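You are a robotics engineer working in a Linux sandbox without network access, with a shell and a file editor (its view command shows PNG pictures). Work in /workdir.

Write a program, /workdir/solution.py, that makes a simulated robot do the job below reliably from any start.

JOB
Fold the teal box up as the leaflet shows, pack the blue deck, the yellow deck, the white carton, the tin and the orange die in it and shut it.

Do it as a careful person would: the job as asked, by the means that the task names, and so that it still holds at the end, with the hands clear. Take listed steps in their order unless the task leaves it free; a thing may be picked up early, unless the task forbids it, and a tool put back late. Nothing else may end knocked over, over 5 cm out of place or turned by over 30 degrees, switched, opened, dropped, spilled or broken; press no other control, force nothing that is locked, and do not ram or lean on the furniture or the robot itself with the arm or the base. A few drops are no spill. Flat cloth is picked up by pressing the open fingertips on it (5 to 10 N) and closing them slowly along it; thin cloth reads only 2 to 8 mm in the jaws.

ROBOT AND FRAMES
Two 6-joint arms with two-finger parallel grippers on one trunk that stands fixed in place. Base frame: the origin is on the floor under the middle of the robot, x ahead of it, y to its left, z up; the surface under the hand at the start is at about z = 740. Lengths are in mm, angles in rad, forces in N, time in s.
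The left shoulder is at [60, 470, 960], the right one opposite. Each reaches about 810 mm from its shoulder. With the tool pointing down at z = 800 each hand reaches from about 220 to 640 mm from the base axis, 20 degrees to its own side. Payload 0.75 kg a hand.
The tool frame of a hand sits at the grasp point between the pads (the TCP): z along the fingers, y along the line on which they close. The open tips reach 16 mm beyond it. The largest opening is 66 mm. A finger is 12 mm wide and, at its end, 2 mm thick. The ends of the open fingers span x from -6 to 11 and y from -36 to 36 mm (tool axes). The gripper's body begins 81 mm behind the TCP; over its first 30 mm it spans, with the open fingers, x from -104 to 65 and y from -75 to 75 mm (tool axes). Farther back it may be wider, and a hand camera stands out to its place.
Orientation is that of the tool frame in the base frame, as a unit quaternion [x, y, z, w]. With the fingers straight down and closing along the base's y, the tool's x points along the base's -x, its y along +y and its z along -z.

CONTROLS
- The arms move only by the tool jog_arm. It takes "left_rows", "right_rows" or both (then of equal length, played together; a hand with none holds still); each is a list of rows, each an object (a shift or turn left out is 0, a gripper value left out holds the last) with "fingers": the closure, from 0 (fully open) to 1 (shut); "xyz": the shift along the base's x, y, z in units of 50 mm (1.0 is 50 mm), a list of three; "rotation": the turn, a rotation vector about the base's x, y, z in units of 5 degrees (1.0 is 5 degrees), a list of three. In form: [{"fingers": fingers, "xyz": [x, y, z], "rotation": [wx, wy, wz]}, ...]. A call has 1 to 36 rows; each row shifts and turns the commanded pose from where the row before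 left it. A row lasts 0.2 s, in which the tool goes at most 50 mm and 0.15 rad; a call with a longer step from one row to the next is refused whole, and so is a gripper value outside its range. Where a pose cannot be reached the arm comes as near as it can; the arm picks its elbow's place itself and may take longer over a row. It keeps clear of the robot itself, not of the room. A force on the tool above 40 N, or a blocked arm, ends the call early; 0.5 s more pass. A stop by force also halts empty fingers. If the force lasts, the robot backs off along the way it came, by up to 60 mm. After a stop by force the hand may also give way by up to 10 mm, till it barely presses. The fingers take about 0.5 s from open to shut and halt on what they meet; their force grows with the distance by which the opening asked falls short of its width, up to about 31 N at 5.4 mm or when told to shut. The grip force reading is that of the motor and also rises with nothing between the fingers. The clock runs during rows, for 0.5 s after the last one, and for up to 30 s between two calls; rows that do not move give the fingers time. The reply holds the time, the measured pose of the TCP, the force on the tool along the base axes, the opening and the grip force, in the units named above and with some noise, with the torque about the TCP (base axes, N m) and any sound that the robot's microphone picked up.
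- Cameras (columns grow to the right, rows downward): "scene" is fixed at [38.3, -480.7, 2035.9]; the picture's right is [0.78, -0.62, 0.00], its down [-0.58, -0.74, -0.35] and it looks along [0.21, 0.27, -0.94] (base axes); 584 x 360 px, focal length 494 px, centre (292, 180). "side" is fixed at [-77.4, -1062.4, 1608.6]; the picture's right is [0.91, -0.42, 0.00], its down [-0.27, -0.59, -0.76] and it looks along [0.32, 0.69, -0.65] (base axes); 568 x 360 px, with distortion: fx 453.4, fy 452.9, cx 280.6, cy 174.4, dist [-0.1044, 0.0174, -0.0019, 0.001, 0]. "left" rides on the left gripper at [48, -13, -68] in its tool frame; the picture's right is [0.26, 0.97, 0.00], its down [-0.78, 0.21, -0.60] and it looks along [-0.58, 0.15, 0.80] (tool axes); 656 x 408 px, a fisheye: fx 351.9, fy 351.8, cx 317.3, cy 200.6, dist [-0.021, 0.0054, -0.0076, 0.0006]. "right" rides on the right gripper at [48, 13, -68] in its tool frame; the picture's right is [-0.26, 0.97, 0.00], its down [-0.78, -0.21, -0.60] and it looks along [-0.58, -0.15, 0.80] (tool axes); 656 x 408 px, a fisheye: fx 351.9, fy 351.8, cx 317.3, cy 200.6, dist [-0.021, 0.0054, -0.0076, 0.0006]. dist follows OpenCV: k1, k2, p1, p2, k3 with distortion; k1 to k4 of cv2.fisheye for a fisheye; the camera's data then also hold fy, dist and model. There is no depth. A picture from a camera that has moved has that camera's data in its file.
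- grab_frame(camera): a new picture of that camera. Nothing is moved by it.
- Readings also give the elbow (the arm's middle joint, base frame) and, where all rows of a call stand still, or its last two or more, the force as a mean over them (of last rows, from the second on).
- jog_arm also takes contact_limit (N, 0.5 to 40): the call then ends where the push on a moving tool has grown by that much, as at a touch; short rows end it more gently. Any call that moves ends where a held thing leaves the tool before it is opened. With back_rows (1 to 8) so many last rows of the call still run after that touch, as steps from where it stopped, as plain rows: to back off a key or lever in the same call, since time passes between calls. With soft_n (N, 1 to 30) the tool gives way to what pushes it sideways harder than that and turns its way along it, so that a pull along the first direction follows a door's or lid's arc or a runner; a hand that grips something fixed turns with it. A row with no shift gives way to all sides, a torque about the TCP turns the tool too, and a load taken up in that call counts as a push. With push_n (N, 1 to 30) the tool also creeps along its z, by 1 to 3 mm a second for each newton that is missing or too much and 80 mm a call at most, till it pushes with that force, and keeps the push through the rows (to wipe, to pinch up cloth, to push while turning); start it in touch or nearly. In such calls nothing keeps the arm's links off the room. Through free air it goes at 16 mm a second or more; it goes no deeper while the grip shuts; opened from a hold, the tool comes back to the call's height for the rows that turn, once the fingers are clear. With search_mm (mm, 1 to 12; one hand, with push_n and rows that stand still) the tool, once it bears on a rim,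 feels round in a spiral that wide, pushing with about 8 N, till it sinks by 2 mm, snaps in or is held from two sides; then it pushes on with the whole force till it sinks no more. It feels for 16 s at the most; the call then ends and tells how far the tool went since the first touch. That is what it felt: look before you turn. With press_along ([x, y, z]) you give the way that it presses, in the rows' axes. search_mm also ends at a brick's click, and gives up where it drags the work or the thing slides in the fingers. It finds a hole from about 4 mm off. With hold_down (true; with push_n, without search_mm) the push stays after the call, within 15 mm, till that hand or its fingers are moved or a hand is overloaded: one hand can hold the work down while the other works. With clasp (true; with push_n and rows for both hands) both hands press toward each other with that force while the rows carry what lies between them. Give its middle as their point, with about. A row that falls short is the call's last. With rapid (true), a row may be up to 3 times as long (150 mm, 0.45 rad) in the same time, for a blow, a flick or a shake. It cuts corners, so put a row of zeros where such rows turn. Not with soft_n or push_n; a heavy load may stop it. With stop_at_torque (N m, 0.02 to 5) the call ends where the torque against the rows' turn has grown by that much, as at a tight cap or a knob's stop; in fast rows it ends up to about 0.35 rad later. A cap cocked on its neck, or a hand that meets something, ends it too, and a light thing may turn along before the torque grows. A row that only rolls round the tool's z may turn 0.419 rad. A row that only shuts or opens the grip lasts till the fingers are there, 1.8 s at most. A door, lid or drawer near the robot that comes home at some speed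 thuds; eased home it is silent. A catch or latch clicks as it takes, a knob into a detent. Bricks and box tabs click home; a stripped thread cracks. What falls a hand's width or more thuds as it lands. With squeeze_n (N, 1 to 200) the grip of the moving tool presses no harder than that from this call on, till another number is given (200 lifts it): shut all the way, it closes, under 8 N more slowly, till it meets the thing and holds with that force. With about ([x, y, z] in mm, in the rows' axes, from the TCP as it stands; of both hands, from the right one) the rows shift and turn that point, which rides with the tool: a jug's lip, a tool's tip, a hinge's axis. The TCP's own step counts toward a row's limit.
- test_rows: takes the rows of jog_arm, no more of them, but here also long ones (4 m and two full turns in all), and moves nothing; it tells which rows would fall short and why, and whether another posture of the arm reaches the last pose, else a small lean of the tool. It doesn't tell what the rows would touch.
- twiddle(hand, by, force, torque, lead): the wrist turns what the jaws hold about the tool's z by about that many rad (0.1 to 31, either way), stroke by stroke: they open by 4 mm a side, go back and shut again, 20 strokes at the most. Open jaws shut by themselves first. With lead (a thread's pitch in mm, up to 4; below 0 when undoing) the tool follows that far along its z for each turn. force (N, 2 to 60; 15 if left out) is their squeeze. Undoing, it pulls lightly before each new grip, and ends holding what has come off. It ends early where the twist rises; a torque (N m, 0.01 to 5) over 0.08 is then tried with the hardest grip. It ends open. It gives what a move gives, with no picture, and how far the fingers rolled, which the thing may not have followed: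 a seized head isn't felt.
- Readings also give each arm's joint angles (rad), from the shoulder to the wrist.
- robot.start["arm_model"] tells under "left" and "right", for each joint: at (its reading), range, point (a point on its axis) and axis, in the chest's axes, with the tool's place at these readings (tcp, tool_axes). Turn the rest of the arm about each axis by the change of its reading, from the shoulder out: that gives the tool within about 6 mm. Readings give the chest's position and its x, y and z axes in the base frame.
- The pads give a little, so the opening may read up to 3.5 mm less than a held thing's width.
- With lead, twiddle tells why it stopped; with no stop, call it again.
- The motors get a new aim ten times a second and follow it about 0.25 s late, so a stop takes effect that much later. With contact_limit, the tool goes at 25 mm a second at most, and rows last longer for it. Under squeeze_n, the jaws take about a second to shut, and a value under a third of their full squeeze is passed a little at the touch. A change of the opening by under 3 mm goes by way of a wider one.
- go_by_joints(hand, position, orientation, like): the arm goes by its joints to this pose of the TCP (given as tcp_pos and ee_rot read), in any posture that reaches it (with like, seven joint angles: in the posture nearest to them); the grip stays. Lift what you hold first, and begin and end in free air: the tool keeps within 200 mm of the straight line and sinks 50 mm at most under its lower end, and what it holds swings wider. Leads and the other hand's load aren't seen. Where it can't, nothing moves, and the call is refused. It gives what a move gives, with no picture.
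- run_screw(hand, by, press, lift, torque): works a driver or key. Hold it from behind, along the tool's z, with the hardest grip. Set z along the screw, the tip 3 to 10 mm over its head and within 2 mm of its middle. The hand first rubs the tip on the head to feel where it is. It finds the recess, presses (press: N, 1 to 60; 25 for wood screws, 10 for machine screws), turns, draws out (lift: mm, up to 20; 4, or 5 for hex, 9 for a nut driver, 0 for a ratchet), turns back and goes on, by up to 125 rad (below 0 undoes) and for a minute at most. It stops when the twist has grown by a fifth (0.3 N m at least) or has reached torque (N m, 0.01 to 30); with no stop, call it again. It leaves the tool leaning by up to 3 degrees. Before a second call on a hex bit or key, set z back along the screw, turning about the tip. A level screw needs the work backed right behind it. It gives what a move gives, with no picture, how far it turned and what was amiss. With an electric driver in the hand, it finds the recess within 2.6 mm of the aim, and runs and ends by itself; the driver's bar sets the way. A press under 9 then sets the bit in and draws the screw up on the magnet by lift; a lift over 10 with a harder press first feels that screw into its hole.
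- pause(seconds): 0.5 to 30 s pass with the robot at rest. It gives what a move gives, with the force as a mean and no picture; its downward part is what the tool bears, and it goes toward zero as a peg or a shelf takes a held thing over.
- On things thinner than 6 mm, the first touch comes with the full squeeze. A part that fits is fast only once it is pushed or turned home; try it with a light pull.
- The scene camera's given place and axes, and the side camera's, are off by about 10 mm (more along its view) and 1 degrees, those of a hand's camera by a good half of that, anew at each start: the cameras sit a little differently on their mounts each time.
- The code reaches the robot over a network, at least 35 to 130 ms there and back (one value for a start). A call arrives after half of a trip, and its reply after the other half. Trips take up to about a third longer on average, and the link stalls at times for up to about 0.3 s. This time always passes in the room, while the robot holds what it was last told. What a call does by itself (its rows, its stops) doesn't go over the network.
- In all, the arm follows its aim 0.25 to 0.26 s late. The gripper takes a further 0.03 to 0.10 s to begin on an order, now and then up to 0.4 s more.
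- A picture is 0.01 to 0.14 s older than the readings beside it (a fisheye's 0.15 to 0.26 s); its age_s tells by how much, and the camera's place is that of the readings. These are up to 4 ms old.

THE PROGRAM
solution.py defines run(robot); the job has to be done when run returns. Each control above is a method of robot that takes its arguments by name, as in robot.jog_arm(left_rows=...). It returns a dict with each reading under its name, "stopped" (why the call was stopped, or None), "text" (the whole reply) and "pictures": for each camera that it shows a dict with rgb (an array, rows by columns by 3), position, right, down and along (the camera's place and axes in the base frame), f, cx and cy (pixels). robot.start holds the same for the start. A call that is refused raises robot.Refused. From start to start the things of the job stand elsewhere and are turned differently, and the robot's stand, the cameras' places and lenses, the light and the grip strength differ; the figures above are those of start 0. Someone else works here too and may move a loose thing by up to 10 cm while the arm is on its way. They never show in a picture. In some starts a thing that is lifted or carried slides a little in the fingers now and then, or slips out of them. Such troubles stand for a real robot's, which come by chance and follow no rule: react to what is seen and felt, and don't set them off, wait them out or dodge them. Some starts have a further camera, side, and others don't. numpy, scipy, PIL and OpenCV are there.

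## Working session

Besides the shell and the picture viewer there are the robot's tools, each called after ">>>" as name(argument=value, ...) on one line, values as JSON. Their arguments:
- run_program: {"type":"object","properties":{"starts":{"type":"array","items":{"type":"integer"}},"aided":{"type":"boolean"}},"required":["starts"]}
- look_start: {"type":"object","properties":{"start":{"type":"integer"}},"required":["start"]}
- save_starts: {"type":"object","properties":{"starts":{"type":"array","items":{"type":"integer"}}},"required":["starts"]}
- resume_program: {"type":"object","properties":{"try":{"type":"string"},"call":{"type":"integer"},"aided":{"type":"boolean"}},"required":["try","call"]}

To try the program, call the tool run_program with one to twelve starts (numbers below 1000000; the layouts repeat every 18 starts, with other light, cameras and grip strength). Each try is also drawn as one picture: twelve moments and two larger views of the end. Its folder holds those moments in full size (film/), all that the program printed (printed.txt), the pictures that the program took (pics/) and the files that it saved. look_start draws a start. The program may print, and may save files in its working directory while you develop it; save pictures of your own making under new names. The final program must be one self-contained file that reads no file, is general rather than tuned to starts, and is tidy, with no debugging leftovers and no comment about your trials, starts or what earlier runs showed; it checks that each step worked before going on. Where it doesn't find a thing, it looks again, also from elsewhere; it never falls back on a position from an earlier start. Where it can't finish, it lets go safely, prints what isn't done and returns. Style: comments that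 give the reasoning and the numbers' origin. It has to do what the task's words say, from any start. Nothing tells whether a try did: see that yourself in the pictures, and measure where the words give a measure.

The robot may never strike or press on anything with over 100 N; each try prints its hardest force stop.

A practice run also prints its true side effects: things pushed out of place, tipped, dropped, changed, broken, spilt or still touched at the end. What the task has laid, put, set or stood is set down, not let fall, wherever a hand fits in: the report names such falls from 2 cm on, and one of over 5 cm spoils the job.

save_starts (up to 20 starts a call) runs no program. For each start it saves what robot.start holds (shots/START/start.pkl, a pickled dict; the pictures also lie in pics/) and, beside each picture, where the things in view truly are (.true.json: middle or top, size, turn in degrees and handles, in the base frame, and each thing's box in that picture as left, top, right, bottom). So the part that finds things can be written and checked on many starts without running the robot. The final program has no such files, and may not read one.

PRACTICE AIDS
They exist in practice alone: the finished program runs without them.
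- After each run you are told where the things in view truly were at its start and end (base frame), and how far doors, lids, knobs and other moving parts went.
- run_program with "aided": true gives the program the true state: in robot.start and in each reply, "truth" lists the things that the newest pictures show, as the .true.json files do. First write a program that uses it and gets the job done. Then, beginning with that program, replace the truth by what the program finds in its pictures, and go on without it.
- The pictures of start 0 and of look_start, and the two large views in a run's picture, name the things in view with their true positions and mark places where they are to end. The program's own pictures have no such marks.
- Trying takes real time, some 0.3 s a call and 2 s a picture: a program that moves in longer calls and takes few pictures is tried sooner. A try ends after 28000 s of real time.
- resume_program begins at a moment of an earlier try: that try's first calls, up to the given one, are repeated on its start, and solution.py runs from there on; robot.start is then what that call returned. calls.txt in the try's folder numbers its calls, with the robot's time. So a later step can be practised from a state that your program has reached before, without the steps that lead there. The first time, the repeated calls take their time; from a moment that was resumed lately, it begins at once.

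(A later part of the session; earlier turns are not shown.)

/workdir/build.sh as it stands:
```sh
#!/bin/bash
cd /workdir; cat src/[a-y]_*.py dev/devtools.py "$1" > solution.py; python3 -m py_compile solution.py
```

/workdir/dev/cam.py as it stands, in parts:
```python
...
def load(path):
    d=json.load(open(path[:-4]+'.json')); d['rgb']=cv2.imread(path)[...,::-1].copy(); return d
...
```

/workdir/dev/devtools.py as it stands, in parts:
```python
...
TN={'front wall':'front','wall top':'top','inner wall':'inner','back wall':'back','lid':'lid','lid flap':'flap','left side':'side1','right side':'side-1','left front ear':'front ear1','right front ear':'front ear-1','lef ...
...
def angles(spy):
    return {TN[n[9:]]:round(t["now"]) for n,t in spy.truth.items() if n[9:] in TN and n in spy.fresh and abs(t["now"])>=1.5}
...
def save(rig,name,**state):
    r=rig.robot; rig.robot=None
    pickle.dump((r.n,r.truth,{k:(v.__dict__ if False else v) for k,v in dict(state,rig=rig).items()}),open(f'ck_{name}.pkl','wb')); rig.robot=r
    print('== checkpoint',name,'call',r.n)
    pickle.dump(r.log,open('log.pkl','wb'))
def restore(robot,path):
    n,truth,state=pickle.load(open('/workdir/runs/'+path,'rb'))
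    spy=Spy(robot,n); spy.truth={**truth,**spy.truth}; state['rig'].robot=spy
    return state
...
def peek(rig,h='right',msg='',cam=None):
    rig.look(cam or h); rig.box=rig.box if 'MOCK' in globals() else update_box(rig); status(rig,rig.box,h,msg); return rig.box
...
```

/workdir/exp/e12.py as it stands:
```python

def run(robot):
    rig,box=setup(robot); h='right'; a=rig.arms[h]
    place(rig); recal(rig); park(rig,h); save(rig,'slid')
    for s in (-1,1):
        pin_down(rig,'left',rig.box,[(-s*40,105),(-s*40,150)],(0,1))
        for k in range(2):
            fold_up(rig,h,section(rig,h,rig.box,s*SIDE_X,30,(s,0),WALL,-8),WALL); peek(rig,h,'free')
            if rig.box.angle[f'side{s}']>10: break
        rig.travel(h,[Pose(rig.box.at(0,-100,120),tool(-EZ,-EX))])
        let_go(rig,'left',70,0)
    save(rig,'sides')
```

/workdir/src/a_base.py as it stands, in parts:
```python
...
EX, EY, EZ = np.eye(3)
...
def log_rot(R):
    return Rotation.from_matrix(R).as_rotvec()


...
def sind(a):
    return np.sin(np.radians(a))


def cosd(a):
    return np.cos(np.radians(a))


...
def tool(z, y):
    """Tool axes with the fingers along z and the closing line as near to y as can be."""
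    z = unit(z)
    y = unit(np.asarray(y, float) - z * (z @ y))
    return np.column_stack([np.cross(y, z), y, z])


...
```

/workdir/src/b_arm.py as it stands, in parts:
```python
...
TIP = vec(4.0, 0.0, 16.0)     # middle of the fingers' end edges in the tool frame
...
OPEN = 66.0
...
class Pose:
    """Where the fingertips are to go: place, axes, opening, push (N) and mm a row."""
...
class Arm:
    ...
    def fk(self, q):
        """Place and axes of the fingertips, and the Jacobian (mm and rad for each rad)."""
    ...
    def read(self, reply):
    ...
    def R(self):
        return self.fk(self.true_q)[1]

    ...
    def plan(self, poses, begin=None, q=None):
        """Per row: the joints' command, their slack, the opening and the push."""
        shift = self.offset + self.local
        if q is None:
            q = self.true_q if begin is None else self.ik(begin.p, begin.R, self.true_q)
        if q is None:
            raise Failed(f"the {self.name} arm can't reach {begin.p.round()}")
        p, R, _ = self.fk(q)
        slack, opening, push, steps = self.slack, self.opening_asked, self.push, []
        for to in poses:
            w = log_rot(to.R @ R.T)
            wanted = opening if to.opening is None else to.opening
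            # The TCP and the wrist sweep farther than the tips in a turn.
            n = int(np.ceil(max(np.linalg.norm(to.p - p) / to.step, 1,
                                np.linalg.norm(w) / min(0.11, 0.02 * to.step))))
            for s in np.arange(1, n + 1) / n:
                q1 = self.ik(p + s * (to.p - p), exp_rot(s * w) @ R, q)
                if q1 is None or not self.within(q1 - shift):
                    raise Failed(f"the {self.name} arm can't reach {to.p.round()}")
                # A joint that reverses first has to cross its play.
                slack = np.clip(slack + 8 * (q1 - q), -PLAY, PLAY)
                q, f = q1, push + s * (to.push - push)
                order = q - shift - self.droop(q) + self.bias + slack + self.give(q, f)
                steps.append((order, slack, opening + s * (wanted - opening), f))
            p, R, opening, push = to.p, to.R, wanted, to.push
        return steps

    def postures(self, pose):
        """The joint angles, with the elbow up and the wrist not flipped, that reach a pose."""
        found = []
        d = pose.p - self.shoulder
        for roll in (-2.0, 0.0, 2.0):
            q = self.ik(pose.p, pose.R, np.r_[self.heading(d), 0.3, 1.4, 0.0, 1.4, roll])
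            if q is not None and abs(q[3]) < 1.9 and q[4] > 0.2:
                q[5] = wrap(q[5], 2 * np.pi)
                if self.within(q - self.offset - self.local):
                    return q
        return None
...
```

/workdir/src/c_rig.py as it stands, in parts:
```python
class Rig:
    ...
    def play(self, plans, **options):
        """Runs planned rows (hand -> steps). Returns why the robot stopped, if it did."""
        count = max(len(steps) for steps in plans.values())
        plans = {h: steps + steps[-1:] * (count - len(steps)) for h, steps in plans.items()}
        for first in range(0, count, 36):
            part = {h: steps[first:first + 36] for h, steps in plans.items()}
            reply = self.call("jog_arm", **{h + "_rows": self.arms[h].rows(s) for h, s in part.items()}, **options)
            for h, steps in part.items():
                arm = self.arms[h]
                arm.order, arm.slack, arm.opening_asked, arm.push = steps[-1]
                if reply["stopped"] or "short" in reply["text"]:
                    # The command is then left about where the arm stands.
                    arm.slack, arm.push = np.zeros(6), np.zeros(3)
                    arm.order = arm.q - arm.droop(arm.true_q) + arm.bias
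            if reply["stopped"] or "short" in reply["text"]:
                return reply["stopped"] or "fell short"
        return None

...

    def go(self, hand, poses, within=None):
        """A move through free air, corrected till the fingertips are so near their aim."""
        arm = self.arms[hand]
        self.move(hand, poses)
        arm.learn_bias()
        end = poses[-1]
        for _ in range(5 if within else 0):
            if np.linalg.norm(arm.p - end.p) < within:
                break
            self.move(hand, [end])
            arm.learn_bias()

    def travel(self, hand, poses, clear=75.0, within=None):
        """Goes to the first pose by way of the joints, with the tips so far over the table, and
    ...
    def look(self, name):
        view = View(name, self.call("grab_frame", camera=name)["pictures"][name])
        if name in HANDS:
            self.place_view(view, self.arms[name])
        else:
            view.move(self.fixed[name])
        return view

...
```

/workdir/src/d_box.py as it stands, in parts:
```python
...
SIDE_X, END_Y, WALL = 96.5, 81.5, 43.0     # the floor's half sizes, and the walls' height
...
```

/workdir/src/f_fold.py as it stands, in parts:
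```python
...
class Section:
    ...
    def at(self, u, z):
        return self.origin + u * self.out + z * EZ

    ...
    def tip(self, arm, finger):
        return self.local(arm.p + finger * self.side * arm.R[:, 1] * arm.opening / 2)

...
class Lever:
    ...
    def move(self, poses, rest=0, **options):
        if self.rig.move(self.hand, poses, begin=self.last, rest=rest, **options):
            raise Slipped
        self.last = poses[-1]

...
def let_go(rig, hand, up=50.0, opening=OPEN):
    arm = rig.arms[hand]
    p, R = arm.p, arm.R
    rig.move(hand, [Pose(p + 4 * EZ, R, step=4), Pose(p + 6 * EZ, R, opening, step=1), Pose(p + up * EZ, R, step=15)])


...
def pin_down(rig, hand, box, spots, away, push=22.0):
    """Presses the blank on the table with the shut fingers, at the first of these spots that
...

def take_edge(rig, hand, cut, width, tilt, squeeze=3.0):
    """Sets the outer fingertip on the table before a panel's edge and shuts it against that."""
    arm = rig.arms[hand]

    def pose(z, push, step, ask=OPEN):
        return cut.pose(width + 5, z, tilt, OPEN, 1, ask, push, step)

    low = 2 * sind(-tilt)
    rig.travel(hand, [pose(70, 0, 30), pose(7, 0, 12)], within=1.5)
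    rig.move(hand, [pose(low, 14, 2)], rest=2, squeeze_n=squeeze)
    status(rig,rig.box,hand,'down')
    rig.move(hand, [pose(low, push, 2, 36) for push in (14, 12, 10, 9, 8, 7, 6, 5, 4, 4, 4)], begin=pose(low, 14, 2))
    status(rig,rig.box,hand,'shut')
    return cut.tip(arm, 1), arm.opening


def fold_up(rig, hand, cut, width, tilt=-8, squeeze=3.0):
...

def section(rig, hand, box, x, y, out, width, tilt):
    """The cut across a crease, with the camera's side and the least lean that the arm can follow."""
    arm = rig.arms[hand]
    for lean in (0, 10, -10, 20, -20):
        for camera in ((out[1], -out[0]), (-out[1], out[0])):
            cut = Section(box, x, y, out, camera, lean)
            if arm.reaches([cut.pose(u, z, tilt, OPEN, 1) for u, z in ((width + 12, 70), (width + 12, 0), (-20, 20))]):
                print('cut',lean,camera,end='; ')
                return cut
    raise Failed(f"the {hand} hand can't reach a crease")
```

```bash
cd /workdir; python3 - <<'E'
s=open('src/b_arm.py').read()
s=s.replace("""            p, R, opening, push = to.p, to.R, wanted, to.push
        return steps
""","""            p, R, opening, push = to.p, to.R, wanted, to.push
        return steps

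    def split(self, steps):
        \"\"\"The same way with no row over the robot's limits of 50 mm and 0.15 rad.\"\"\"
        short, before = [], self.order
        for order, *others in steps:
            (p, R, _), (p1, R1, _) = self.fk(before), self.fk(order)
            n = int(max(np.linalg.norm(p1 - R1 @ TIP - p + R @ TIP) / 48, np.linalg.norm(log_rot(R1 @ R.T)) / 0.145)) + 1
            short += [(before + (order - before) * (k + 1) / n, *others) for k in range(n)]
            before = order
        return short
""")
open('src/b_arm.py','w').write(s)
s=open('src/c_rig.py').read()
s=s.replace("""        count = max(len(steps) for steps in plans.values())
""","""        plans = {h: self.arms[h].split(steps) for h, steps in plans.items()}
        count = max(len(steps) for steps in plans.values())
""")
open('src/c_rig.py','w').write(s)
import json
for i in range(18):
    for t in json.load(open(f'shots/{i}/pics/000_scene.true.json'))['things']:
        if 'board' in t['name']: print(i,t['centre'],t['size'],t['yaw'],end=' | ')
        if 'leaflet' in t['name']: print('leaf',t['centre'],t['yaw'],end=' | ')
    print()
E
./build.sh exp/e12.py; for s in 0 2 4 5 7 9; do python3 dev/mock.py $s v 2>&1 | grep -o "pin[^;]*;\|cut[^;]*;\|mock ok\|Failed:.*\|.*Error.*" | tr '\n' ' '; echo; done
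```

```text
0 [433.0, 102.0, 744.0] [200.0, 300.0, 9.0] -91.0 | 
1 [372.0, 164.0, 744.0] [200.0, 300.0, 9.0] -179.0 | 
2 [388.0, 104.0, 744.0] [200.0, 300.0, 9.0] -90.0 | 
3 [396.0, 158.0, 744.0] [200.0, 300.0, 9.0] 1.0 | 
4 [498.0, 258.0, 744.0] [200.0, 300.0, 9.0] -90.0 | 
5 [416.0, 45.0, 744.0] [200.0, 300.0, 9.0] -178.0 | 

7 [411.0, 153.0, 744.0] [200.0, 300.0, 9.0] -89.0 | 

9 [398.0, 158.0, 744.0] [200.0, 300.0, 9.0] -90.0 | 
10 [498.0, 158.0, 744.0] [200.0, 300.0, 9.0] -90.0 | 
11 [390.0, 151.0, 744.0] [200.0, 300.0, 9.0] -91.0 | 
12 [387.0, 199.0, 744.0] [200.0, 300.0, 9.0] -87.0 | 
13 [400.0, 151.0, 744.0] [200.0, 300.0, 9.0] -90.0 | 

15 [351.0, 192.0, 744.0] [200.0, 300.0, 9.0] 1.0 | 


mock ok pin 40 105 20 25 -1; cut 0 (0, 1); cut 0 (0, 1); pin -40 105 20 0 1; cut 0 (0, -1); cut 0 (0, -1); 
mock ok pin 40 150 20 0 1; cut 0 (0, 1); cut 0 (0, 1); pin -40 105 20 0 1; cut 0 (0, -1); cut 0 (0, -1); 
mock ok pin 40 105 20 0 1; cut 0 (0, 1); cut 0 (0, 1); pin -40 105 20 0 1; cut 0 (0, -1); cut 0 (0, -1); 
Failed: the left hand can't reach a place to hold the blank down 
mock ok pin 40 105 20 0 1; cut 0 (0, 1); cut 0 (0, 1); pin -40 105 20 0 1; cut 0 (0, -1); cut 0 (0, -1); 
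mock ok pin 40 105 20 0 1; cut 0 (0, 1); cut 0 (0, 1); pin -40 105 20 0 1; cut 0 (0, -1); cut 0 (0, -1); 
```

>>> run_program(starts=[0,7,9], aided=true)

```text
start 0: the program ran to its end; ended at 204 s after 86 calls; force stops 1, the hardest at 40 N; side effects: none; picture: runs/032_start0/film.png
truly, at the start (base frame, mm): teal box middle [360.0, -231.0, 741.0], turned -180.0 degrees; blue deck middle [529.0, 149.0, 758.0], turned -88.0 degrees; teal box inside top [360.0, -233.0, 743.0], turned -180.0 degrees; yellow deck middle [528.0, 53.0, 758.0], turned -95.0 degrees; white carton middle [428.0, 54.0, 762.0], turned -86.0 degrees; tin middle [429.0, 150.0, 761.0], turned -91.0 degrees; orange die middle [338.0, 103.0, 761.0], turned -77.0 degrees; teal box front wall middle [360.0, -128.0, 741.0], turned to -0.0 degrees (shut 90.0, open 0.0); teal box wall top middle [360.0, -103.0, 741.0], turned to -0.0 degrees (shut 90.0, open 0.0); teal box inner wall middle [360.0, -79.0, 741.0], turned to 0.0 degrees (shut 90.0, open 0.0); teal box right front ear middle [242.0, -126.0, 741.0], turned to -0.0 degrees (shut 90.0, open 0.0); red parts board middle [433.0, 102.0, 744.0], turned -91.0 degrees; teal box right side middle [242.0, -232.0, 741.0], turned to 0.0 degrees (shut 90.0, open 0.0); teal box left front ear middle [478.0, -126.0, 741.0], turned to -0.0 degrees (shut 90.0, open 0.0); teal box left side middle [478.0, -231.0, 741.0], turned to 0.0 degrees (shut 90.0, open 0.0); teal box back wall middle [360.0, -335.0, 741.0], turned to -0.0 degrees (shut 90.0, open 0.0)
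truly, at the end (base frame, mm): teal box middle [365.0, -221.0, 742.0], turned 178.0 degrees; blue deck middle [529.0, 149.0, 758.0], turned -88.0 degrees; teal box inside top [365.0, -223.0, 743.0], turned 178.0 degrees; yellow deck middle [528.0, 53.0, 758.0], turned -95.0 degrees; white carton middle [428.0, 54.0, 762.0], turned -86.0 degrees; tin middle [429.0, 150.0, 761.0], turned -91.0 degrees; orange die middle [338.0, 103.0, 761.0], turned -77.0 degrees; teal box front wall middle [368.0, -118.0, 741.0], turned to 0.0 degrees (shut 90.0, open 0.0); teal box wall top middle [369.0, -93.0, 742.0], turned to 0.5 degrees (shut 90.0, open 0.0); teal box inner wall middle [370.0, -69.0, 742.0], turned to 0.1 degrees (shut 90.0, open 0.0); teal box right front ear middle [250.0, -113.0, 742.0], turned to 1.1 degrees (shut 90.0, open 0.0); teal box back wall middle [362.0, -325.0, 742.0], turned to -0.2 degrees (shut 90.0, open 0.0); teal box right side middle [247.0, -218.0, 742.0], turned to 0.2 degrees (shut 90.0, open 0.0); teal box lid middle [359.0, -423.0, 741.0], turned to 0.1 degrees (shut 90.0, open 0.0); teal box left front ear middle [486.0, -119.0, 742.0], turned to 0.6 degrees (shut 90.0, open 0.0); teal box left back ear middle [480.0, -327.0, 742.0], turned to 0.2 degrees (shut 90.0, open 0.0)
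truly, parts that move: teal box front wall turns from 90 (shut) to 0 (open) degrees: -0 at the start, -0.1 to 1.1 on the way, 0 at the end; teal box wall top turns from 90 (shut) to 0 (open) degrees: -0 at the start, -0.1 to 0.5 on the way, 0.5 at the end; teal box inner wall turns from 90 (shut) to 0 (open) degrees: 0 at the start, 0 to 0.1 on the way, 0.1 at the end; teal box right front ear turns from 90 (shut) to 0 (open) degrees: -0 at the start, -0 to 1.2 on the way, 1.1 at the end; teal box right side turns from 90 (shut) to 0 (open) degrees: 0 at the start, 0 to 0.3 on the way, 0.2 at the end; teal box left front ear turns from 90 (shut) to 0 (open) degrees: -0 at the start, -0 to 0.6 on the way, 0.6 at the end; teal box left side turns from 90 (shut) to 0 (open) degrees: 0 at the start, 0 to 8.5 on the way, 1.1 at the end; teal box back wall turns from 90 (shut) to 0 (open) degrees: -0 at the start, -0.9 to 0.1 on the way, -0.2 at the end
 9 (row 9: the arm would meet the robot's body; short by 7.0 mm and 0.0 rad)"]
  !! 48 None ["right hand out of reach, approached as far as the arm can: row 1 (row 1: the arm would meet the robot's body; short by 8.0 mm and 0.017 rad)"]
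  !! 49 None ["right hand out of reach, approached as far as the arm can: row 1 (row 1: the arm would meet the robot's body; short by 9.0 mm and 0.017 rad)"]
  !! 50 None ["right hand out of reach, approached as far as the arm can: row 1 (row 1: the arm would meet the robot's body; short by 8.0 mm and 0.017 rad)"]
  !! 51 None ["right hand out of reach, approached as far as the arm can: row 1 (row 1: the arm would meet the robot's body; short by 8.0 mm and 0.017 rad)"]
  !! 52 None ["right hand out of reach, approached as far as the arm can: row 1 (row 1: the arm would meet the robot's body; short by 8.0 mm and 0.017 rad)"]
  !! 53 None ["right hand out of reach, approached as far as the arm can: row 1 (row 1: the arm would meet the robot's body; short by 5.0 mm and 0.0 rad)"]
53 down r p -115.8,27.0,12.6 z 12,-1,-99 op 66.2 g 0.0 F -1,0,1
  !! 54 None ["right hand out of reach, approached as far as the arm can: row 1 (row 1: the arm would meet the robot's body; short by 16.0 mm and 0.017 rad)"]
54 shut r p -115.4,27.5,12.5 z 13,0,-99 op 48.0 g 0.0 F 0,0,0
edge 42.7 9.4
55 15 r p -114.9,28.1,24.9 z 12,-1,-99 op 31.2 g 0.0 F -1,0,-2
56 60 r p -95.7,28.2,51.2 z 12,0,-99 op 31.2 g 0.1 F 0,2,-2
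57 140 r p -59.8,28.8,30.2 z 13,0,-99 op 31.2 g 0.0 F -2,-1,0
59 free r p -98.7,28.7,88.6 z 12,0,-99 op 31.2 g 0.0 F 0,-1,-2 | 369,-223,742 180.0 0 {}
pin -40 105 20 0 1; cut 0 (0, -1); 68 down r p 111.3,29.4,1.5 z -14,-1,-99 op 65.3 g 0.1 F -6,-5,13
69 shut r p 117.8,28.5,-0.4 z -13,0,-99 op 37.0 g 2.7 F 4,-1,0
edge 39.6 -2.7
70 15 r p 120.6,26.5,6.5 z -14,0,-99 op 27.5 g 3.4 F 9,3,-4
71 60 r p 95.6,31.0,34.9 z -14,0,-99 op 20.5 g 0.1 F 4,2,-2
72 140 r p 67.5,32.5,17.5 z -13,1,-99 op 20.5 g 0.1 F 4,2,0
74 free r p 102.2,32.7,72.8 z -14,0,-99 op 20.5 g 0.2 F 1,0,-2 | 366,-224,742 179.0 0 {}
cut 0 (0, -1); 78 down r p 111.9,29.3,1.4 z -14,0,-99 op 65.1 g 0.0 F -3,-5,10
79 shut r p 118.9,29.1,-0.3 z -13,1,-99 op 36.8 g 1.8 F 8,0,0
edge 40.7 -2.6
80 15 r p 117.0,31.8,10.3 z -14,0,-99 op 20.9 g 0.0 F 5,3,-2
81 60 r p 97.9,32.3,37.3 z -14,0,-99 op 20.9 g 0.0 F 5,3,-1
82 140 r p 68.0,33.1,18.2 z -13,1,-99 op 20.9 g 0.1 F 5,1,-1
84 free r p 101.9,31.7,75.7 z -13,0,-99 op 20.9 g 0.0 F 1,1,-2 | 365,-224,742 178.0 0 {}
== checkpoint sides call 86

start 7: the program ran to its end; ended at 230 s after 85 calls; force stops 0; side effects: none; picture: runs/032_start7/film.png
truly, at the start (base frame, mm): teal box middle [459.0, -159.0, 741.0], turned -173.0 degrees; blue deck middle [506.0, 202.0, 758.0], turned -86.0 degrees; teal box inside top [459.0, -161.0, 743.0], turned -173.0 degrees; yellow deck middle [507.0, 106.0, 758.0], turned -93.0 degrees; white carton middle [407.0, 104.0, 762.0], turned -84.0 degrees; tin middle [406.0, 200.0, 761.0], turned -89.0 degrees; orange die middle [316.0, 151.0, 761.0], turned -75.0 degrees; teal box right side middle [342.0, -173.0, 741.0], turned to 0.0 degrees (shut 90.0, open 0.0); teal box right front ear middle [330.0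, -68.0, 741.0], turned to -0.0 degrees (shut 90.0, open 0.0); teal box front wall middle [447.0, -56.0, 741.0], turned to -0.0 degrees (shut 90.0, open 0.0); red parts board middle [411.0, 153.0, 744.0], turned -89.0 degrees; teal box right back ear middle [354.0, -275.0, 741.0], turned to 0.0 degrees (shut 90.0, open 0.0); teal box wall top middle [444.0, -32.0, 741.0], turned to -0.0 degrees (shut 90.0, open 0.0); teal box inner wall middle [441.0, -8.0, 741.0], turned to 0.0 degrees (shut 90.0, open 0.0); teal box back wall middle [471.0, -262.0, 741.0], turned to -0.0 degrees (shut 90.0, open 0.0); teal box left side middle [577.0, -145.0, 741.0], turned to 0.0 degrees (shut 90.0, open 0.0)
truly, at the end (base frame, mm): teal box middle [385.0, -169.0, 742.0], turned -176.0 degrees; blue deck middle [506.0, 202.0, 758.0], turned -86.0 degrees; teal box inside top [385.0, -171.0, 743.0], turned -176.0 degrees; yellow deck middle [507.0, 106.0, 758.0], turned -93.0 degrees; white carton middle [407.0, 104.0, 762.0], turned -84.0 degrees; tin middle [406.0, 200.0, 761.0], turned -89.0 degrees; orange die middle [316.0, 151.0, 761.0], turned -75.0 degrees; teal box front wall middle [379.0, -66.0, 741.0], turned to 0.0 degrees (shut 90.0, open 0.0); teal box wall top middle [377.0, -41.0, 742.0], turned to 0.7 degrees (shut 90.0, open 0.0); teal box inner wall middle [376.0, -17.0, 742.0], turned to 0.1 degrees (shut 90.0, open 0.0); teal box right front ear middle [261.0, -71.0, 742.0], turned to 1.0 degrees (shut 90.0, open 0.0); teal box back wall middle [391.0, -272.0, 742.0], turned to -0.1 degrees (shut 90.0, open 0.0); teal box right side middle [267.0, -176.0, 742.0], turned to 0.3 degrees (shut 90.0, open 0.0); teal box lid middle [397.0, -370.0, 741.0], turned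 to 0.1 degrees (shut 90.0, open 0.0); teal box left back ear middle [509.0, -264.0, 742.0], turned to 0.1 degrees (shut 90.0, open 0.0); teal box left front ear middle [496.0, -57.0, 742.0], turned to 0.5 degrees (shut 90.0, open 0.0)
truly, parts that move: teal box right side turns from 90 (shut) to 0 (open) degrees: 0 at the start, 0 to 0.3 on the way, 0.3 at the end; teal box right front ear turns from 90 (shut) to 0 (open) degrees: -0 at the start, -0 to 1.1 on the way, 1 at the end; teal box front wall turns from 90 (shut) to 0 (open) degrees: -0 at the start, -0.1 to 1 on the way, 0 at the end; teal box right back ear turns from 90 (shut) to 0 (open) degrees: 0 at the start, 0 to 0.2 on the way, 0.1 at the end; teal box wall top turns from 90 (shut) to 0 (open) degrees: -0 at the start, -0 to 0.7 on the way, 0.7 at the end; teal box inner wall turns from 90 (shut) to 0 (open) degrees: 0 at the start, 0 to 0.1 on the way, 0.1 at the end; teal box back wall turns from 90 (shut) to 0 (open) degrees: -0 at the start, -0.9 to -0 on the way, -0.1 at the end; teal box left side turns from 90 (shut) to 0 (open) degrees: 0 at the start, 0 to 8 on the way, 0.5 at the end
21 slid r p -9.6,-45.5,73.0 z 0,0,-100 op 66.0 g 0.0 F 1,1,-2 | 389,-168,742 -174.0 0 {}
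== checkpoint slid call 32
pin 40 105 20 0 1; cut 0 (0, 1); 38 down r p -114.2,26.7,2.6 z 13,-1,-99 op 66.0 g 0.2 F -4,-7,18
39 shut r p -119.1,27.2,1.8 z 13,-2,-99 op 55.4 g 2.8 F -6,-5,9
edge 50.0 -1.7
40 15 r p -116.6,30.1,13.9 z 14,0,-99 op 40.0 g 0.0 F -1,-1,-2
41 60 r p -96.6,29.9,41.5 z 14,0,-99 op 40.0 g 0.2 F -1,0,-1
42 140 r p -61.3,30.3,20.2 z 14,0,-99 op 40.0 g 0.2 F -1,-1,1
44 free r p -97.9,32.0,79.5 z 15,0,-99 op 40.0 g 0.1 F 1,1,-2 | 389,-169,742 -174.0 0 {}
cut 0 (0, 1); 50 down r p -113.7,29.3,2.4 z 13,-1,-99 op 65.8 g 0.0 F -1,-2,11
51 shut r p -118.5,29.8,2.0 z 13,-1,-99 op 55.3 g 2.2 F -5,-3,8
edge 49.4 -1.5
52 15 r p -115.2,34.5,18.0 z 14,1,-99 op 39.5 g 0.0 F 0,2,-3
53 60 r p -96.6,31.0,42.3 z 14,0,-99 op 39.5 g 0.0 F -2,0,-2
54 140 r p -61.7,32.4,22.3 z 14,1,-99 op 39.5 g 0.0 F -1,-2,1
56 free r p -101.6,31.1,80.0 z 14,0,-99 op 39.5 g 0.2 F 0,0,-2 | 390,-169,742 -174.0 0 {}
pin -40 105 20 0 1; cut 0 (0, -1); 68 down r p 110.0,28.1,1.2 z -15,-1,-99 op 65.4 g 0.0 F 1,1,15
69 shut r p 116.8,24.5,-1.0 z -13,-1,-99 op 35.8 g 2.4 F 10,5,4
edge 38.0 -3.3
70 15 r p 121.0,21.9,5.9 z -13,-1,-99 op 24.2 g 3.2 F 13,4,-3
71 60 r p 94.3,29.9,33.6 z -14,-1,-99 op 19.6 g 0.1 F 6,3,-2
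72 140 r p 66.1,30.8,18.8 z -13,1,-99 op 19.6 g 0.0 F 6,4,0
74 free r p 100.0,29.1,70.8 z -14,-1,-99 op 19.6 g 0.0 F 0,0,-2 | 387,-169,742 -175.0 0 {}
cut 0 (0, -1); 77 down r p 110.2,29.3,1.3 z -15,-1,-99 op 64.7 g 0.0 F -4,-1,12
78 shut r p 117.1,26.5,1.0 z -14,-1,-99 op 36.5 g 1.8 F -2,-1,-1
edge 38.7 -1.5
79 15 r p 115.2,29.1,9.0 z -14,-1,-99 op 20.6 g 0.0 F 7,4,-2
80 60 r p 96.1,30.6,35.8 z -14,-1,-99 op 20.6 g 0.1 F 7,4,-2
81 140 r p 66.8,30.7,19.0 z -14,0,-99 op 20.6 g 0.0 F 4,3,0
83 free r p 101.7,32.0,72.7 z -15,-1,-99 op 20.6 g 0.0 F -1,0,-2 | 385,-171,742 -176.0 0 {}
== checkpoint sides call 85

start 9: the program ran to its end; ended at 233 s after 90 calls; force stops 0; side effects: none; picture: runs/032_start9/film.png
truly, at the start (base frame, mm): teal box middle [399.0, -183.0, 741.0], turned -162.0 degrees; blue deck middle [493.0, 206.0, 758.0], turned -87.0 degrees; teal box inside top [399.0, -184.0, 743.0], turned -162.0 degrees; yellow deck middle [493.0, 110.0, 758.0], turned -94.0 degrees; white carton middle [393.0, 110.0, 762.0], turned -85.0 degrees; tin middle [393.0, 206.0, 761.0], turned -90.0 degrees; orange die middle [303.0, 158.0, 761.0], turned -76.0 degrees; red parts board middle [398.0, 158.0, 744.0], turned -90.0 degrees; teal box right front ear middle [255.0, -118.0, 741.0], turned to -0.0 degrees (shut 90.0, open 0.0); teal box inner wall middle [353.0, -37.0, 741.0], turned to 0.0 degrees (shut 90.0, open 0.0); teal box wall top middle [360.0, -60.0, 741.0], turned to -0.0 degrees (shut 90.0, open 0.0); teal box front wall middle [368.0, -84.0, 741.0], turned to -0.0 degrees (shut 90.0, open 0.0); red t-shirt middle [640.0, 374.0, 776.0]; teal box right side middle [286.0, -218.0, 741.0], turned to 0.0 degrees (shut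 90.0, open 0.0); white wash tub middle [648.0, 378.0, 762.0], turned 90.0 degrees; teal box left front ear middle [480.0, -47.0, 741.0], turned to -0.0 degrees (shut 90.0, open 0.0)
truly, at the end (base frame, mm): teal box middle [383.0, -176.0, 742.0], turned -165.0 degrees; blue deck middle [493.0, 206.0, 758.0], turned -87.0 degrees; teal box inside top [383.0, -177.0, 743.0], turned -165.0 degrees; yellow deck middle [493.0, 110.0, 758.0], turned -94.0 degrees; white carton middle [393.0, 110.0, 762.0], turned -85.0 degrees; tin middle [393.0, 206.0, 761.0], turned -90.0 degrees; orange die middle [303.0, 158.0, 761.0], turned -76.0 degrees; teal box front wall middle [355.0, -76.0, 742.0], turned to 0.1 degrees (shut 90.0, open 0.0); teal box wall top middle [349.0, -52.0, 742.0], turned to 0.8 degrees (shut 90.0, open 0.0); teal box inner wall middle [342.0, -29.0, 742.0], turned to -0.0 degrees (shut 90.0, open 0.0); teal box right front ear middle [241.0, -106.0, 742.0], turned to 1.2 degrees (shut 90.0, open 0.0); teal box back wall middle [410.0, -275.0, 742.0], turned to -0.4 degrees (shut 90.0, open 0.0); teal box right side middle [269.0, -207.0, 742.0], turned to 0.0 degrees (shut 90.0, open 0.0); teal box left back ear middle [524.0, -243.0, 742.0], turned to 0.1 degrees (shut 90.0, open 0.0); teal box left front ear middle [468.0, -43.0, 742.0], turned to 1.2 degrees (shut 90.0, open 0.0); teal box lid middle [436.0, -370.0, 741.0], turned to 0.3 degrees (shut 90.0, open 0.0)
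truly, parts that move: teal box right front ear turns from 90 (shut) to 0 (open) degrees: -0 at the start, -0 to 1.4 on the way, 1.2 at the end; teal box inner wall turns from 90 (shut) to 0 (open) degrees: 0 at the start, 0 to 0 on the way, -0 at the end; teal box wall top turns from 90 (shut) to 0 (open) degrees: -0 at the start, -0 to 0.8 on the way, 0.8 at the end; teal box front wall turns from 90 (shut) to 0 (open) degrees: -0 at the start, -0.1 to 1.3 on the way, 0.1 at the end; teal box right side turns from 90 (shut) to 0 (open) degrees: 0 at the start, 0 to 0.1 on the way, 0 at the end; teal box left front ear turns from 90 (shut) to 0 (open) degrees: -0 at the start, -0 to 1.2 on the way, 1.2 at the end; teal box right back ear turns from 90 (shut) to 0 (open) degrees: 0 at the start, 0 to 0.1 on the way, 0.1 at the end; teal box right lid wing turns from 90 (shut) to 0 (open) degrees: 0 at the start, 0 to 0 on the way, 0 at the end
21 slid r p -5.8,-44.1,72.9 z 0,-1,-100 op 66.1 g 0.0 F 0,1,-2 | 384,-168,741 -162.0 0 {}
== checkpoint slid call 32
pin 40 105 20 0 1; cut 0 (0, 1);   !! 39 None ["right hand out of reach, approached as far as the arm can: row 4 (row 4: the arm would meet the robot's body; short by 6.0 mm and 0.0 rad)"]
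39 down r p -114.5,27.8,4.2 z 13,-1,-99 op 66.1 g 0.1 F -1,-1,15
  !! 40 None ["right hand out of reach, approached as far as the arm can: row 1 (row 1: the arm would meet the robot's body; short by 9.0 mm and 0.017 rad)"]
40 shut r p -119.3,27.7,3.1 z 12,-2,-99 op 55.8 g 2.8 F -6,-2,21
edge 50.5 -0.4
41 15 r p -116.6,25.1,9.8 z 13,-1,-99 op 39.7 g 0.1 F -1,0,-2
42 60 r p -97.3,23.3,36.5 z 12,-2,-99 op 39.7 g 0.1 F -1,0,-1
43 140 r p -61.7,23.7,14.6 z 12,-2,-99 op 39.7 g 0.0 F -2,-2,2
45 free r p -101.8,23.2,71.7 z 12,-2,-99 op 39.7 g 0.1 F 1,0,-2 | 385,-168,742 -162.0 0 {}
cut 0 (0, 1); 49 down r p -113.7,28.4,3.7 z 13,0,-99 op 66.0 g 0.9 F -7,-4,24
50 shut r p -115.0,28.4,3.3 z 12,-1,-99 op 63.3 g 4.1 F -10,-4,19
edge 49.9 -0.7
51 15 r p -111.1,31.0,15.8 z 14,1,-99 op 47.5 g 0.0 F 1,1,-2
52 60 r p -92.6,28.7,42.8 z 14,0,-99 op 47.5 g 0.0 F -1,0,-2
53 140 r p -56.8,30.4,21.5 z 14,0,-99 op 47.5 g 0.0 F -2,-1,1
55 free r p -95.1,29.6,78.0 z 15,0,-99 op 47.5 g 0.1 F 1,0,-3 | 385,-169,742 -162.0 0 {}
pin -40 105 20 0 1; cut 0 (0, 1); 68 down r p 111.1,29.1,3.7 z -14,0,-99 op 64.9 g 0.0 F -6,-2,13
69 shut r p 117.9,25.6,1.7 z -12,0,-99 op 39.3 g 2.1 F 8,1,-2
edge 40.9 -0.7
70 15 r p 114.1,29.5,11.5 z -15,-1,-99 op 23.3 g 0.1 F 8,3,-2
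71 60 r p 94.4,29.6,37.8 z -14,0,-99 op 23.3 g 0.0 F 6,2,0
72 140 r p 59.2,28.5,17.8 z -14,0,-99 op 23.3 g 0.1 F 5,2,-1
74 free r p 97.7,29.0,74.7 z -14,-1,-99 op 23.3 g 0.1 F 0,0,-2 | 385,-171,742 -163.0 0 {}
cut 0 (0, -1); 82 down r p 111.7,27.8,3.8 z -14,0,-99 op 64.3 g 0.0 F -10,-6,15
83 shut r p 118.8,26.3,1.4 z -12,0,-99 op 36.2 g 2.8 F 10,2,2
edge 40.2 -0.8
84 15 r p 120.5,21.7,10.0 z -13,-1,-99 op 28.0 g 3.6 F 14,1,-5
85 60 r p 100.7,32.5,37.5 z -14,0,-99 op 19.9 g 0.0 F 7,3,-1
86 140 r p 73.9,36.1,18.2 z -14,0,-99 op 19.9 g 0.0 F 5,1,-1
88 free r p 104.4,36.8,77.4 z -14,-1,-99 op 19.9 g 0.1 F 0,0,-2 | 382,-176,742 -164.0 0 {}
== checkpoint sides call 90
```

```bash
cd /workdir; python3 - <<'E'
s=open('src/f_fold.py').read()
a=s.index('def take_edge('); b=s.index('def section(')
s=s[:a]+'''def fold_up(rig, hand, cut, width, tilt=-8, squeeze=2.5, bias=0.0, dbg=False):
    arm, low = rig.arms[hand], 2 * sind(-tilt)

    def pose(u, z, push=0, step=4.0, span=56, ask=24):
        return cut.pose(u, low + z, tilt, span, 1, ask, push, step)

    def show(m):
        if dbg: rig.look(hand)
        print(m,'tip %.1f %.1f op %.0f g%.1f'%(*cut.tip(arm,1),arm.opening,arm.grip),(arm.force@cut.out).round(),arm.force[2].round(),
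              angles(rig.robot) if dbg else '',end='; ')

    rig.travel(hand, [pose(width, 70, 0, 30, ask=OPEN), pose(width, 7, 0, 12, ask=OPEN)], within=1.5)
    down = pose(width, 0, 12, 2, ask=OPEN)
    rig.move(hand, [down], rest=1, squeeze_n=squeeze); show('down')
    width -= bias
    lift = [pose(width, 0, push) for push in np.linspace(12, 0, 16)] + [pose(width, 3, step=0.4)]
    rig.move(hand, lift, begin=down); show('lift')
    arc = [pose(width - WALL * (1 - cosd(a)), WALL * sind(a), step=0.6 + a / 15) for a in (7, 10, 15, 20, 25, 30, 40, 50, 60)]
    rig.move(hand, arc[:3], begin=lift[-1]); show('15')
    rig.move(hand, arc[3:6], begin=arc[2]); show('30')
    rig.move(hand, arc[6:], begin=arc[5]); show('60')
    over = [pose(u, z, span=24) for u, z in ((-2, 30), (-10, 25), (-20, 18))]
    rig.move(hand, over, begin=arc[-1], rest=25, squeeze_n=200); show('140')
    rig.move(hand, [pose(u, z, step=6, span=24) for u, z in ((-8, 27), (14, 32), (16, 75))], begin=over[-1])
    print()


'''+s[b:]
open('src/f_fold.py','w').write(s)
E
cat > exp/e13.py <<'E'

def run(robot):
    rig=restore(robot,'032_start7/ck_slid.pkl')['rig']; h='right'; a=rig.arms[h]
    for s in (-1,1):
        pin_down(rig,'left',rig.box,[(-s*40,105),(-s*40,150)],(0,1))
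        for k in range(2):
            fold_up(rig,h,section(rig,h,rig.box,s*SIDE_X,30,(s,0),WALL,-8),WALL,dbg=True,bias=3*k); peek(rig,h,'free')
            if rig.box.angle[f'side{s}']>10: break
        rig.travel(h,[Pose(rig.box.at(0,-100,120),tool(-EZ,-EX))])
        let_go(rig,'left',70,0)
    save(rig,'sides')
E
./build.sh exp/e13.py; python3 dev/mock.py 7 | tail -1
```

```text
mock ok
```

>>> resume_program(try="032_start7", call=32, aided=true)

```text
start 7: the program ran to its end; ended at 228 s after 76 calls; force stops 0; side effects: none; picture: runs/033_start7/film.png
truly, at the start (base frame, mm): teal box middle [459.0, -159.0, 741.0], turned -173.0 degrees; blue deck middle [506.0, 202.0, 758.0], turned -86.0 degrees; teal box inside top [459.0, -161.0, 743.0], turned -173.0 degrees; yellow deck middle [507.0, 106.0, 758.0], turned -93.0 degrees; white carton middle [407.0, 104.0, 762.0], turned -84.0 degrees; tin middle [406.0, 200.0, 761.0], turned -89.0 degrees; orange die middle [316.0, 151.0, 761.0], turned -75.0 degrees; teal box right side middle [342.0, -173.0, 741.0], turned to 0.0 degrees (shut 90.0, open 0.0); teal box right front ear middle [330.0, -68.0, 741.0], turned to -0.0 degrees (shut 90.0, open 0.0); teal box front wall middle [447.0, -56.0, 741.0], turned to -0.0 degrees (shut 90.0, open 0.0); red parts board middle [411.0, 153.0, 744.0], turned -89.0 degrees; teal box right back ear middle [354.0, -275.0, 741.0], turned to 0.0 degrees (shut 90.0, open 0.0); teal box wall top middle [444.0, -32.0, 741.0], turned to -0.0 degrees (shut 90.0, open 0.0); teal box inner wall middle [441.0, -8.0, 741.0], turned to 0.0 degrees (shut 90.0, open 0.0); teal box back wall middle [471.0, -262.0, 741.0], turned to -0.0 degrees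 (shut 90.0, open 0.0); teal box left side middle [577.0, -145.0, 741.0], turned to 0.0 degrees (shut 90.0, open 0.0)
truly, at the end (base frame, mm): teal box middle [394.0, -166.0, 742.0], turned -174.0 degrees; blue deck middle [506.0, 202.0, 758.0], turned -86.0 degrees; teal box inside top [394.0, -168.0, 743.0], turned -174.0 degrees; yellow deck middle [507.0, 106.0, 758.0], turned -93.0 degrees; white carton middle [407.0, 104.0, 762.0], turned -84.0 degrees; tin middle [406.0, 200.0, 761.0], turned -89.0 degrees; orange die middle [316.0, 151.0, 761.0], turned -75.0 degrees; teal box front wall middle [383.0, -63.0, 741.0], turned to 0.0 degrees (shut 90.0, open 0.0); teal box wall top middle [381.0, -38.0, 742.0], turned to 0.7 degrees (shut 90.0, open 0.0); teal box inner wall middle [378.0, -14.0, 742.0], turned to -0.0 degrees (shut 90.0, open 0.0); teal box right front ear middle [266.0, -73.0, 742.0], turned to 0.6 degrees (shut 90.0, open 0.0); teal box back wall middle [404.0, -269.0, 742.0], turned to -0.1 degrees (shut 90.0, open 0.0); teal box right side middle [276.0, -178.0, 742.0], turned to 0.7 degrees (shut 90.0, open 0.0); teal box lid middle [414.0, -366.0, 741.0], turned to 0.1 degrees (shut 90.0, open 0.0); teal box left front ear middle [501.0, -49.0, 742.0], turned to 0.4 degrees (shut 90.0, open 0.0); teal box left back ear middle [521.0, -256.0, 742.0], turned to 0.1 degrees (shut 90.0, open 0.0)
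truly, parts that move: teal box right side turns from 90 (shut) to 0 (open) degrees: 0 at the start, 0 to 0.8 on the way, 0.7 at the end; teal box right front ear turns from 90 (shut) to 0 (open) degrees: -0 at the start, -0 to 0.6 on the way, 0.6 at the end; teal box front wall turns from 90 (shut) to 0 (open) degrees: -0 at the start, -0.1 to 0.4 on the way, 0 at the end; teal box right back ear turns from 90 (shut) to 0 (open) degrees: 0 at the start, 0 to 0.2 on the way, 0.2 at the end; teal box wall top turns from 90 (shut) to 0 (open) degrees: -0 at the start, -0 to 0.7 on the way, 0.7 at the end; teal box inner wall turns from 90 (shut) to 0 (open) degrees: 0 at the start, 0 to 0 on the way, -0 at the end; teal box back wall turns from 90 (shut) to 0 (open) degrees: -0 at the start, -0.6 to -0 on the way, -0.1 at the end; teal box left side turns from 90 (shut) to 0 (open) degrees: 0 at the start, 0 to 0.9 on the way, 0.8 at the end
pin 40 105 20 0 1; cut 0 (0, 1); down tip 49.7 -1.6 op 66 g0.1 3.0 17.0 {}; lift tip 27.9 8.1 op 25 g0.0 0.0 -2.0 {}; 15 tip 24.8 15.0 op 24 g0.0 1.0 -3.0 {}; 30 tip 18.5 27.3 op 24 g0.0 -1.0 -2.0 {}; 60 tip 5.2 42.1 op 24 g0.0 1.0 -3.0 {}; 140 tip -22.0 19.7 op 24 g0.1 2.0 1.0 {}; 
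51 free r p -105.1,31.6,79.3 z 14,0,-99 op 23.6 g 0.0 F 0,-1,-2 | 393,-168,742 -174.0 0 {}
cut 0 (0, 1); down tip 50.3 -1.8 op 66 g0.0 1.0 18.0 {}; lift tip 28.1 8.2 op 37 g0.1 0.0 -2.0 {}; 15 tip 22.1 16.2 op 28 g0.0 0.0 -2.0 {}; 30 tip 17.8 26.6 op 24 g0.0 1.0 -2.0 {}; 60 tip 0.8 42.5 op 24 g0.0 1.0 -1.0 {}; 140 tip -22.3 20.8 op 24 g0.0 2.0 1.0 {}; 
66 free r p -100.4,30.0,81.0 z 14,0,-99 op 24.5 g 0.1 F 1,0,-2 | 394,-168,742 -174.0 0 {}
pin -40 105 20 0 1; cut 0 (0, -1); down tip 46.8 -3.4 op 65 g0.0 -5.0 12.0 {}; lift tip 27.3 4.2 op 30 g0.1 1.0 -1.0 {}; 15 tip 24.0 11.5 op 24 g0.0 6.0 -2.0 {}; 30 tip 20.6 21.6 op 24 g0.0 7.0 -2.0 {}; 60 tip 5.5 37.3 op 24 g0.0 7.0 -2.0 {}; 140 tip -19.8 18.4 op 24 g0.1 5.0 -2.0 {}; 
91 free r p 101.9,28.3,74.9 z -14,-1,-99 op 23.8 g 0.1 F 0,0,-3 | 393,-167,742 -174.0 0 {}
cut 0 (0, -1); down tip 47.2 -3.2 op 66 g0.1 -5.0 13.0 {}; lift tip 22.9 6.0 op 24 g0.0 5.0 -2.0 {}; 15 tip 22.0 11.7 op 24 g0.0 8.0 -2.0 {}; 30 tip 18.8 22.1 op 24 g0.1 7.0 -1.0 {}; 60 tip 2.9 38.1 op 24 g0.2 6.0 -2.0 {}; 140 tip -19.6 18.7 op 24 g0.2 4.0 -2.0 {}; 
106 free r p 102.1,32.3,76.8 z -13,-1,-99 op 23.6 g 0.0 F 2,-1,-3 | 393,-168,742 -174.0 0 {}
== checkpoint sides call 108
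```

```bash
cd /workdir; python3 - <<'E'
s=open('src/c_rig.py').read()
s=s.replace("""    def go(self, hand""","""    def ease(self, hand, pose, rows, begin=None, **options):
        \"\"\"A short move in which the command changes evenly, also while it crosses the joints' play.\"\"\"
        arm = self.arms[hand]
        order, *others = arm.plan([pose], begin)[-1]
        return self.play({hand: [(arm.order + (order - arm.order) * (k + 1) / rows, *others) for k in range(rows)]}, **options)

    def go(self, hand""")
open('src/c_rig.py','w').write(s)
s=open('src/f_fold.py').read()
a=s.index("    down = pose(width, 0, 12"); b=s.index("    over = [pose(u, z, span=24)")
s=s[:a]+'''    down = pose(width, 0, 8, 2, ask=OPEN)
    rig.move(hand, [down], rest=1, squeeze_n=squeeze); show('down')
    rig.ease(hand, pose(width, 0, 8), 12, begin=down); show('shut')
    rig.ease(hand, pose(width, 0.9, 6), 24, begin=down); show('ease')
    up = pose(width, 3)
    rig.ease(hand, up, 24, begin=pose(width, 0.9, 6)); show('lift')
    arc = [pose(width - WALL * (1 - cosd(a)), WALL * sind(a), step=0.6 + a / 15) for a in (7, 10, 15, 20, 25, 30, 40, 50, 60)]
    if arm.grip < 1 and 'MOCK' not in globals():
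        print(); return let_go(rig,hand)
    rig.move(hand, arc[:3], begin=up); show('15')
    rig.move(hand, arc[3:6], begin=arc[2]); show('30')
    rig.move(hand, arc[6:], begin=arc[5]); show('60')
'''+s[b:]
s=s.replace("angles(rig.robot) if dbg else ''","{TN[n[9:]]:t['now'] for n,t in rig.robot.truth.items() if n in rig.robot.fresh and 'side' in n and 'now' in t and t['now']>.3} if dbg else ''")
open('src/f_fold.py','w').write(s)
E
sed -i 's/dbg=True,bias=3\*k/dbg=True,squeeze=3+k/' exp/e13.py
./build.sh exp/e13.py; python3 dev/mock.py 7 | tail -1
```

```text
mock ok
```

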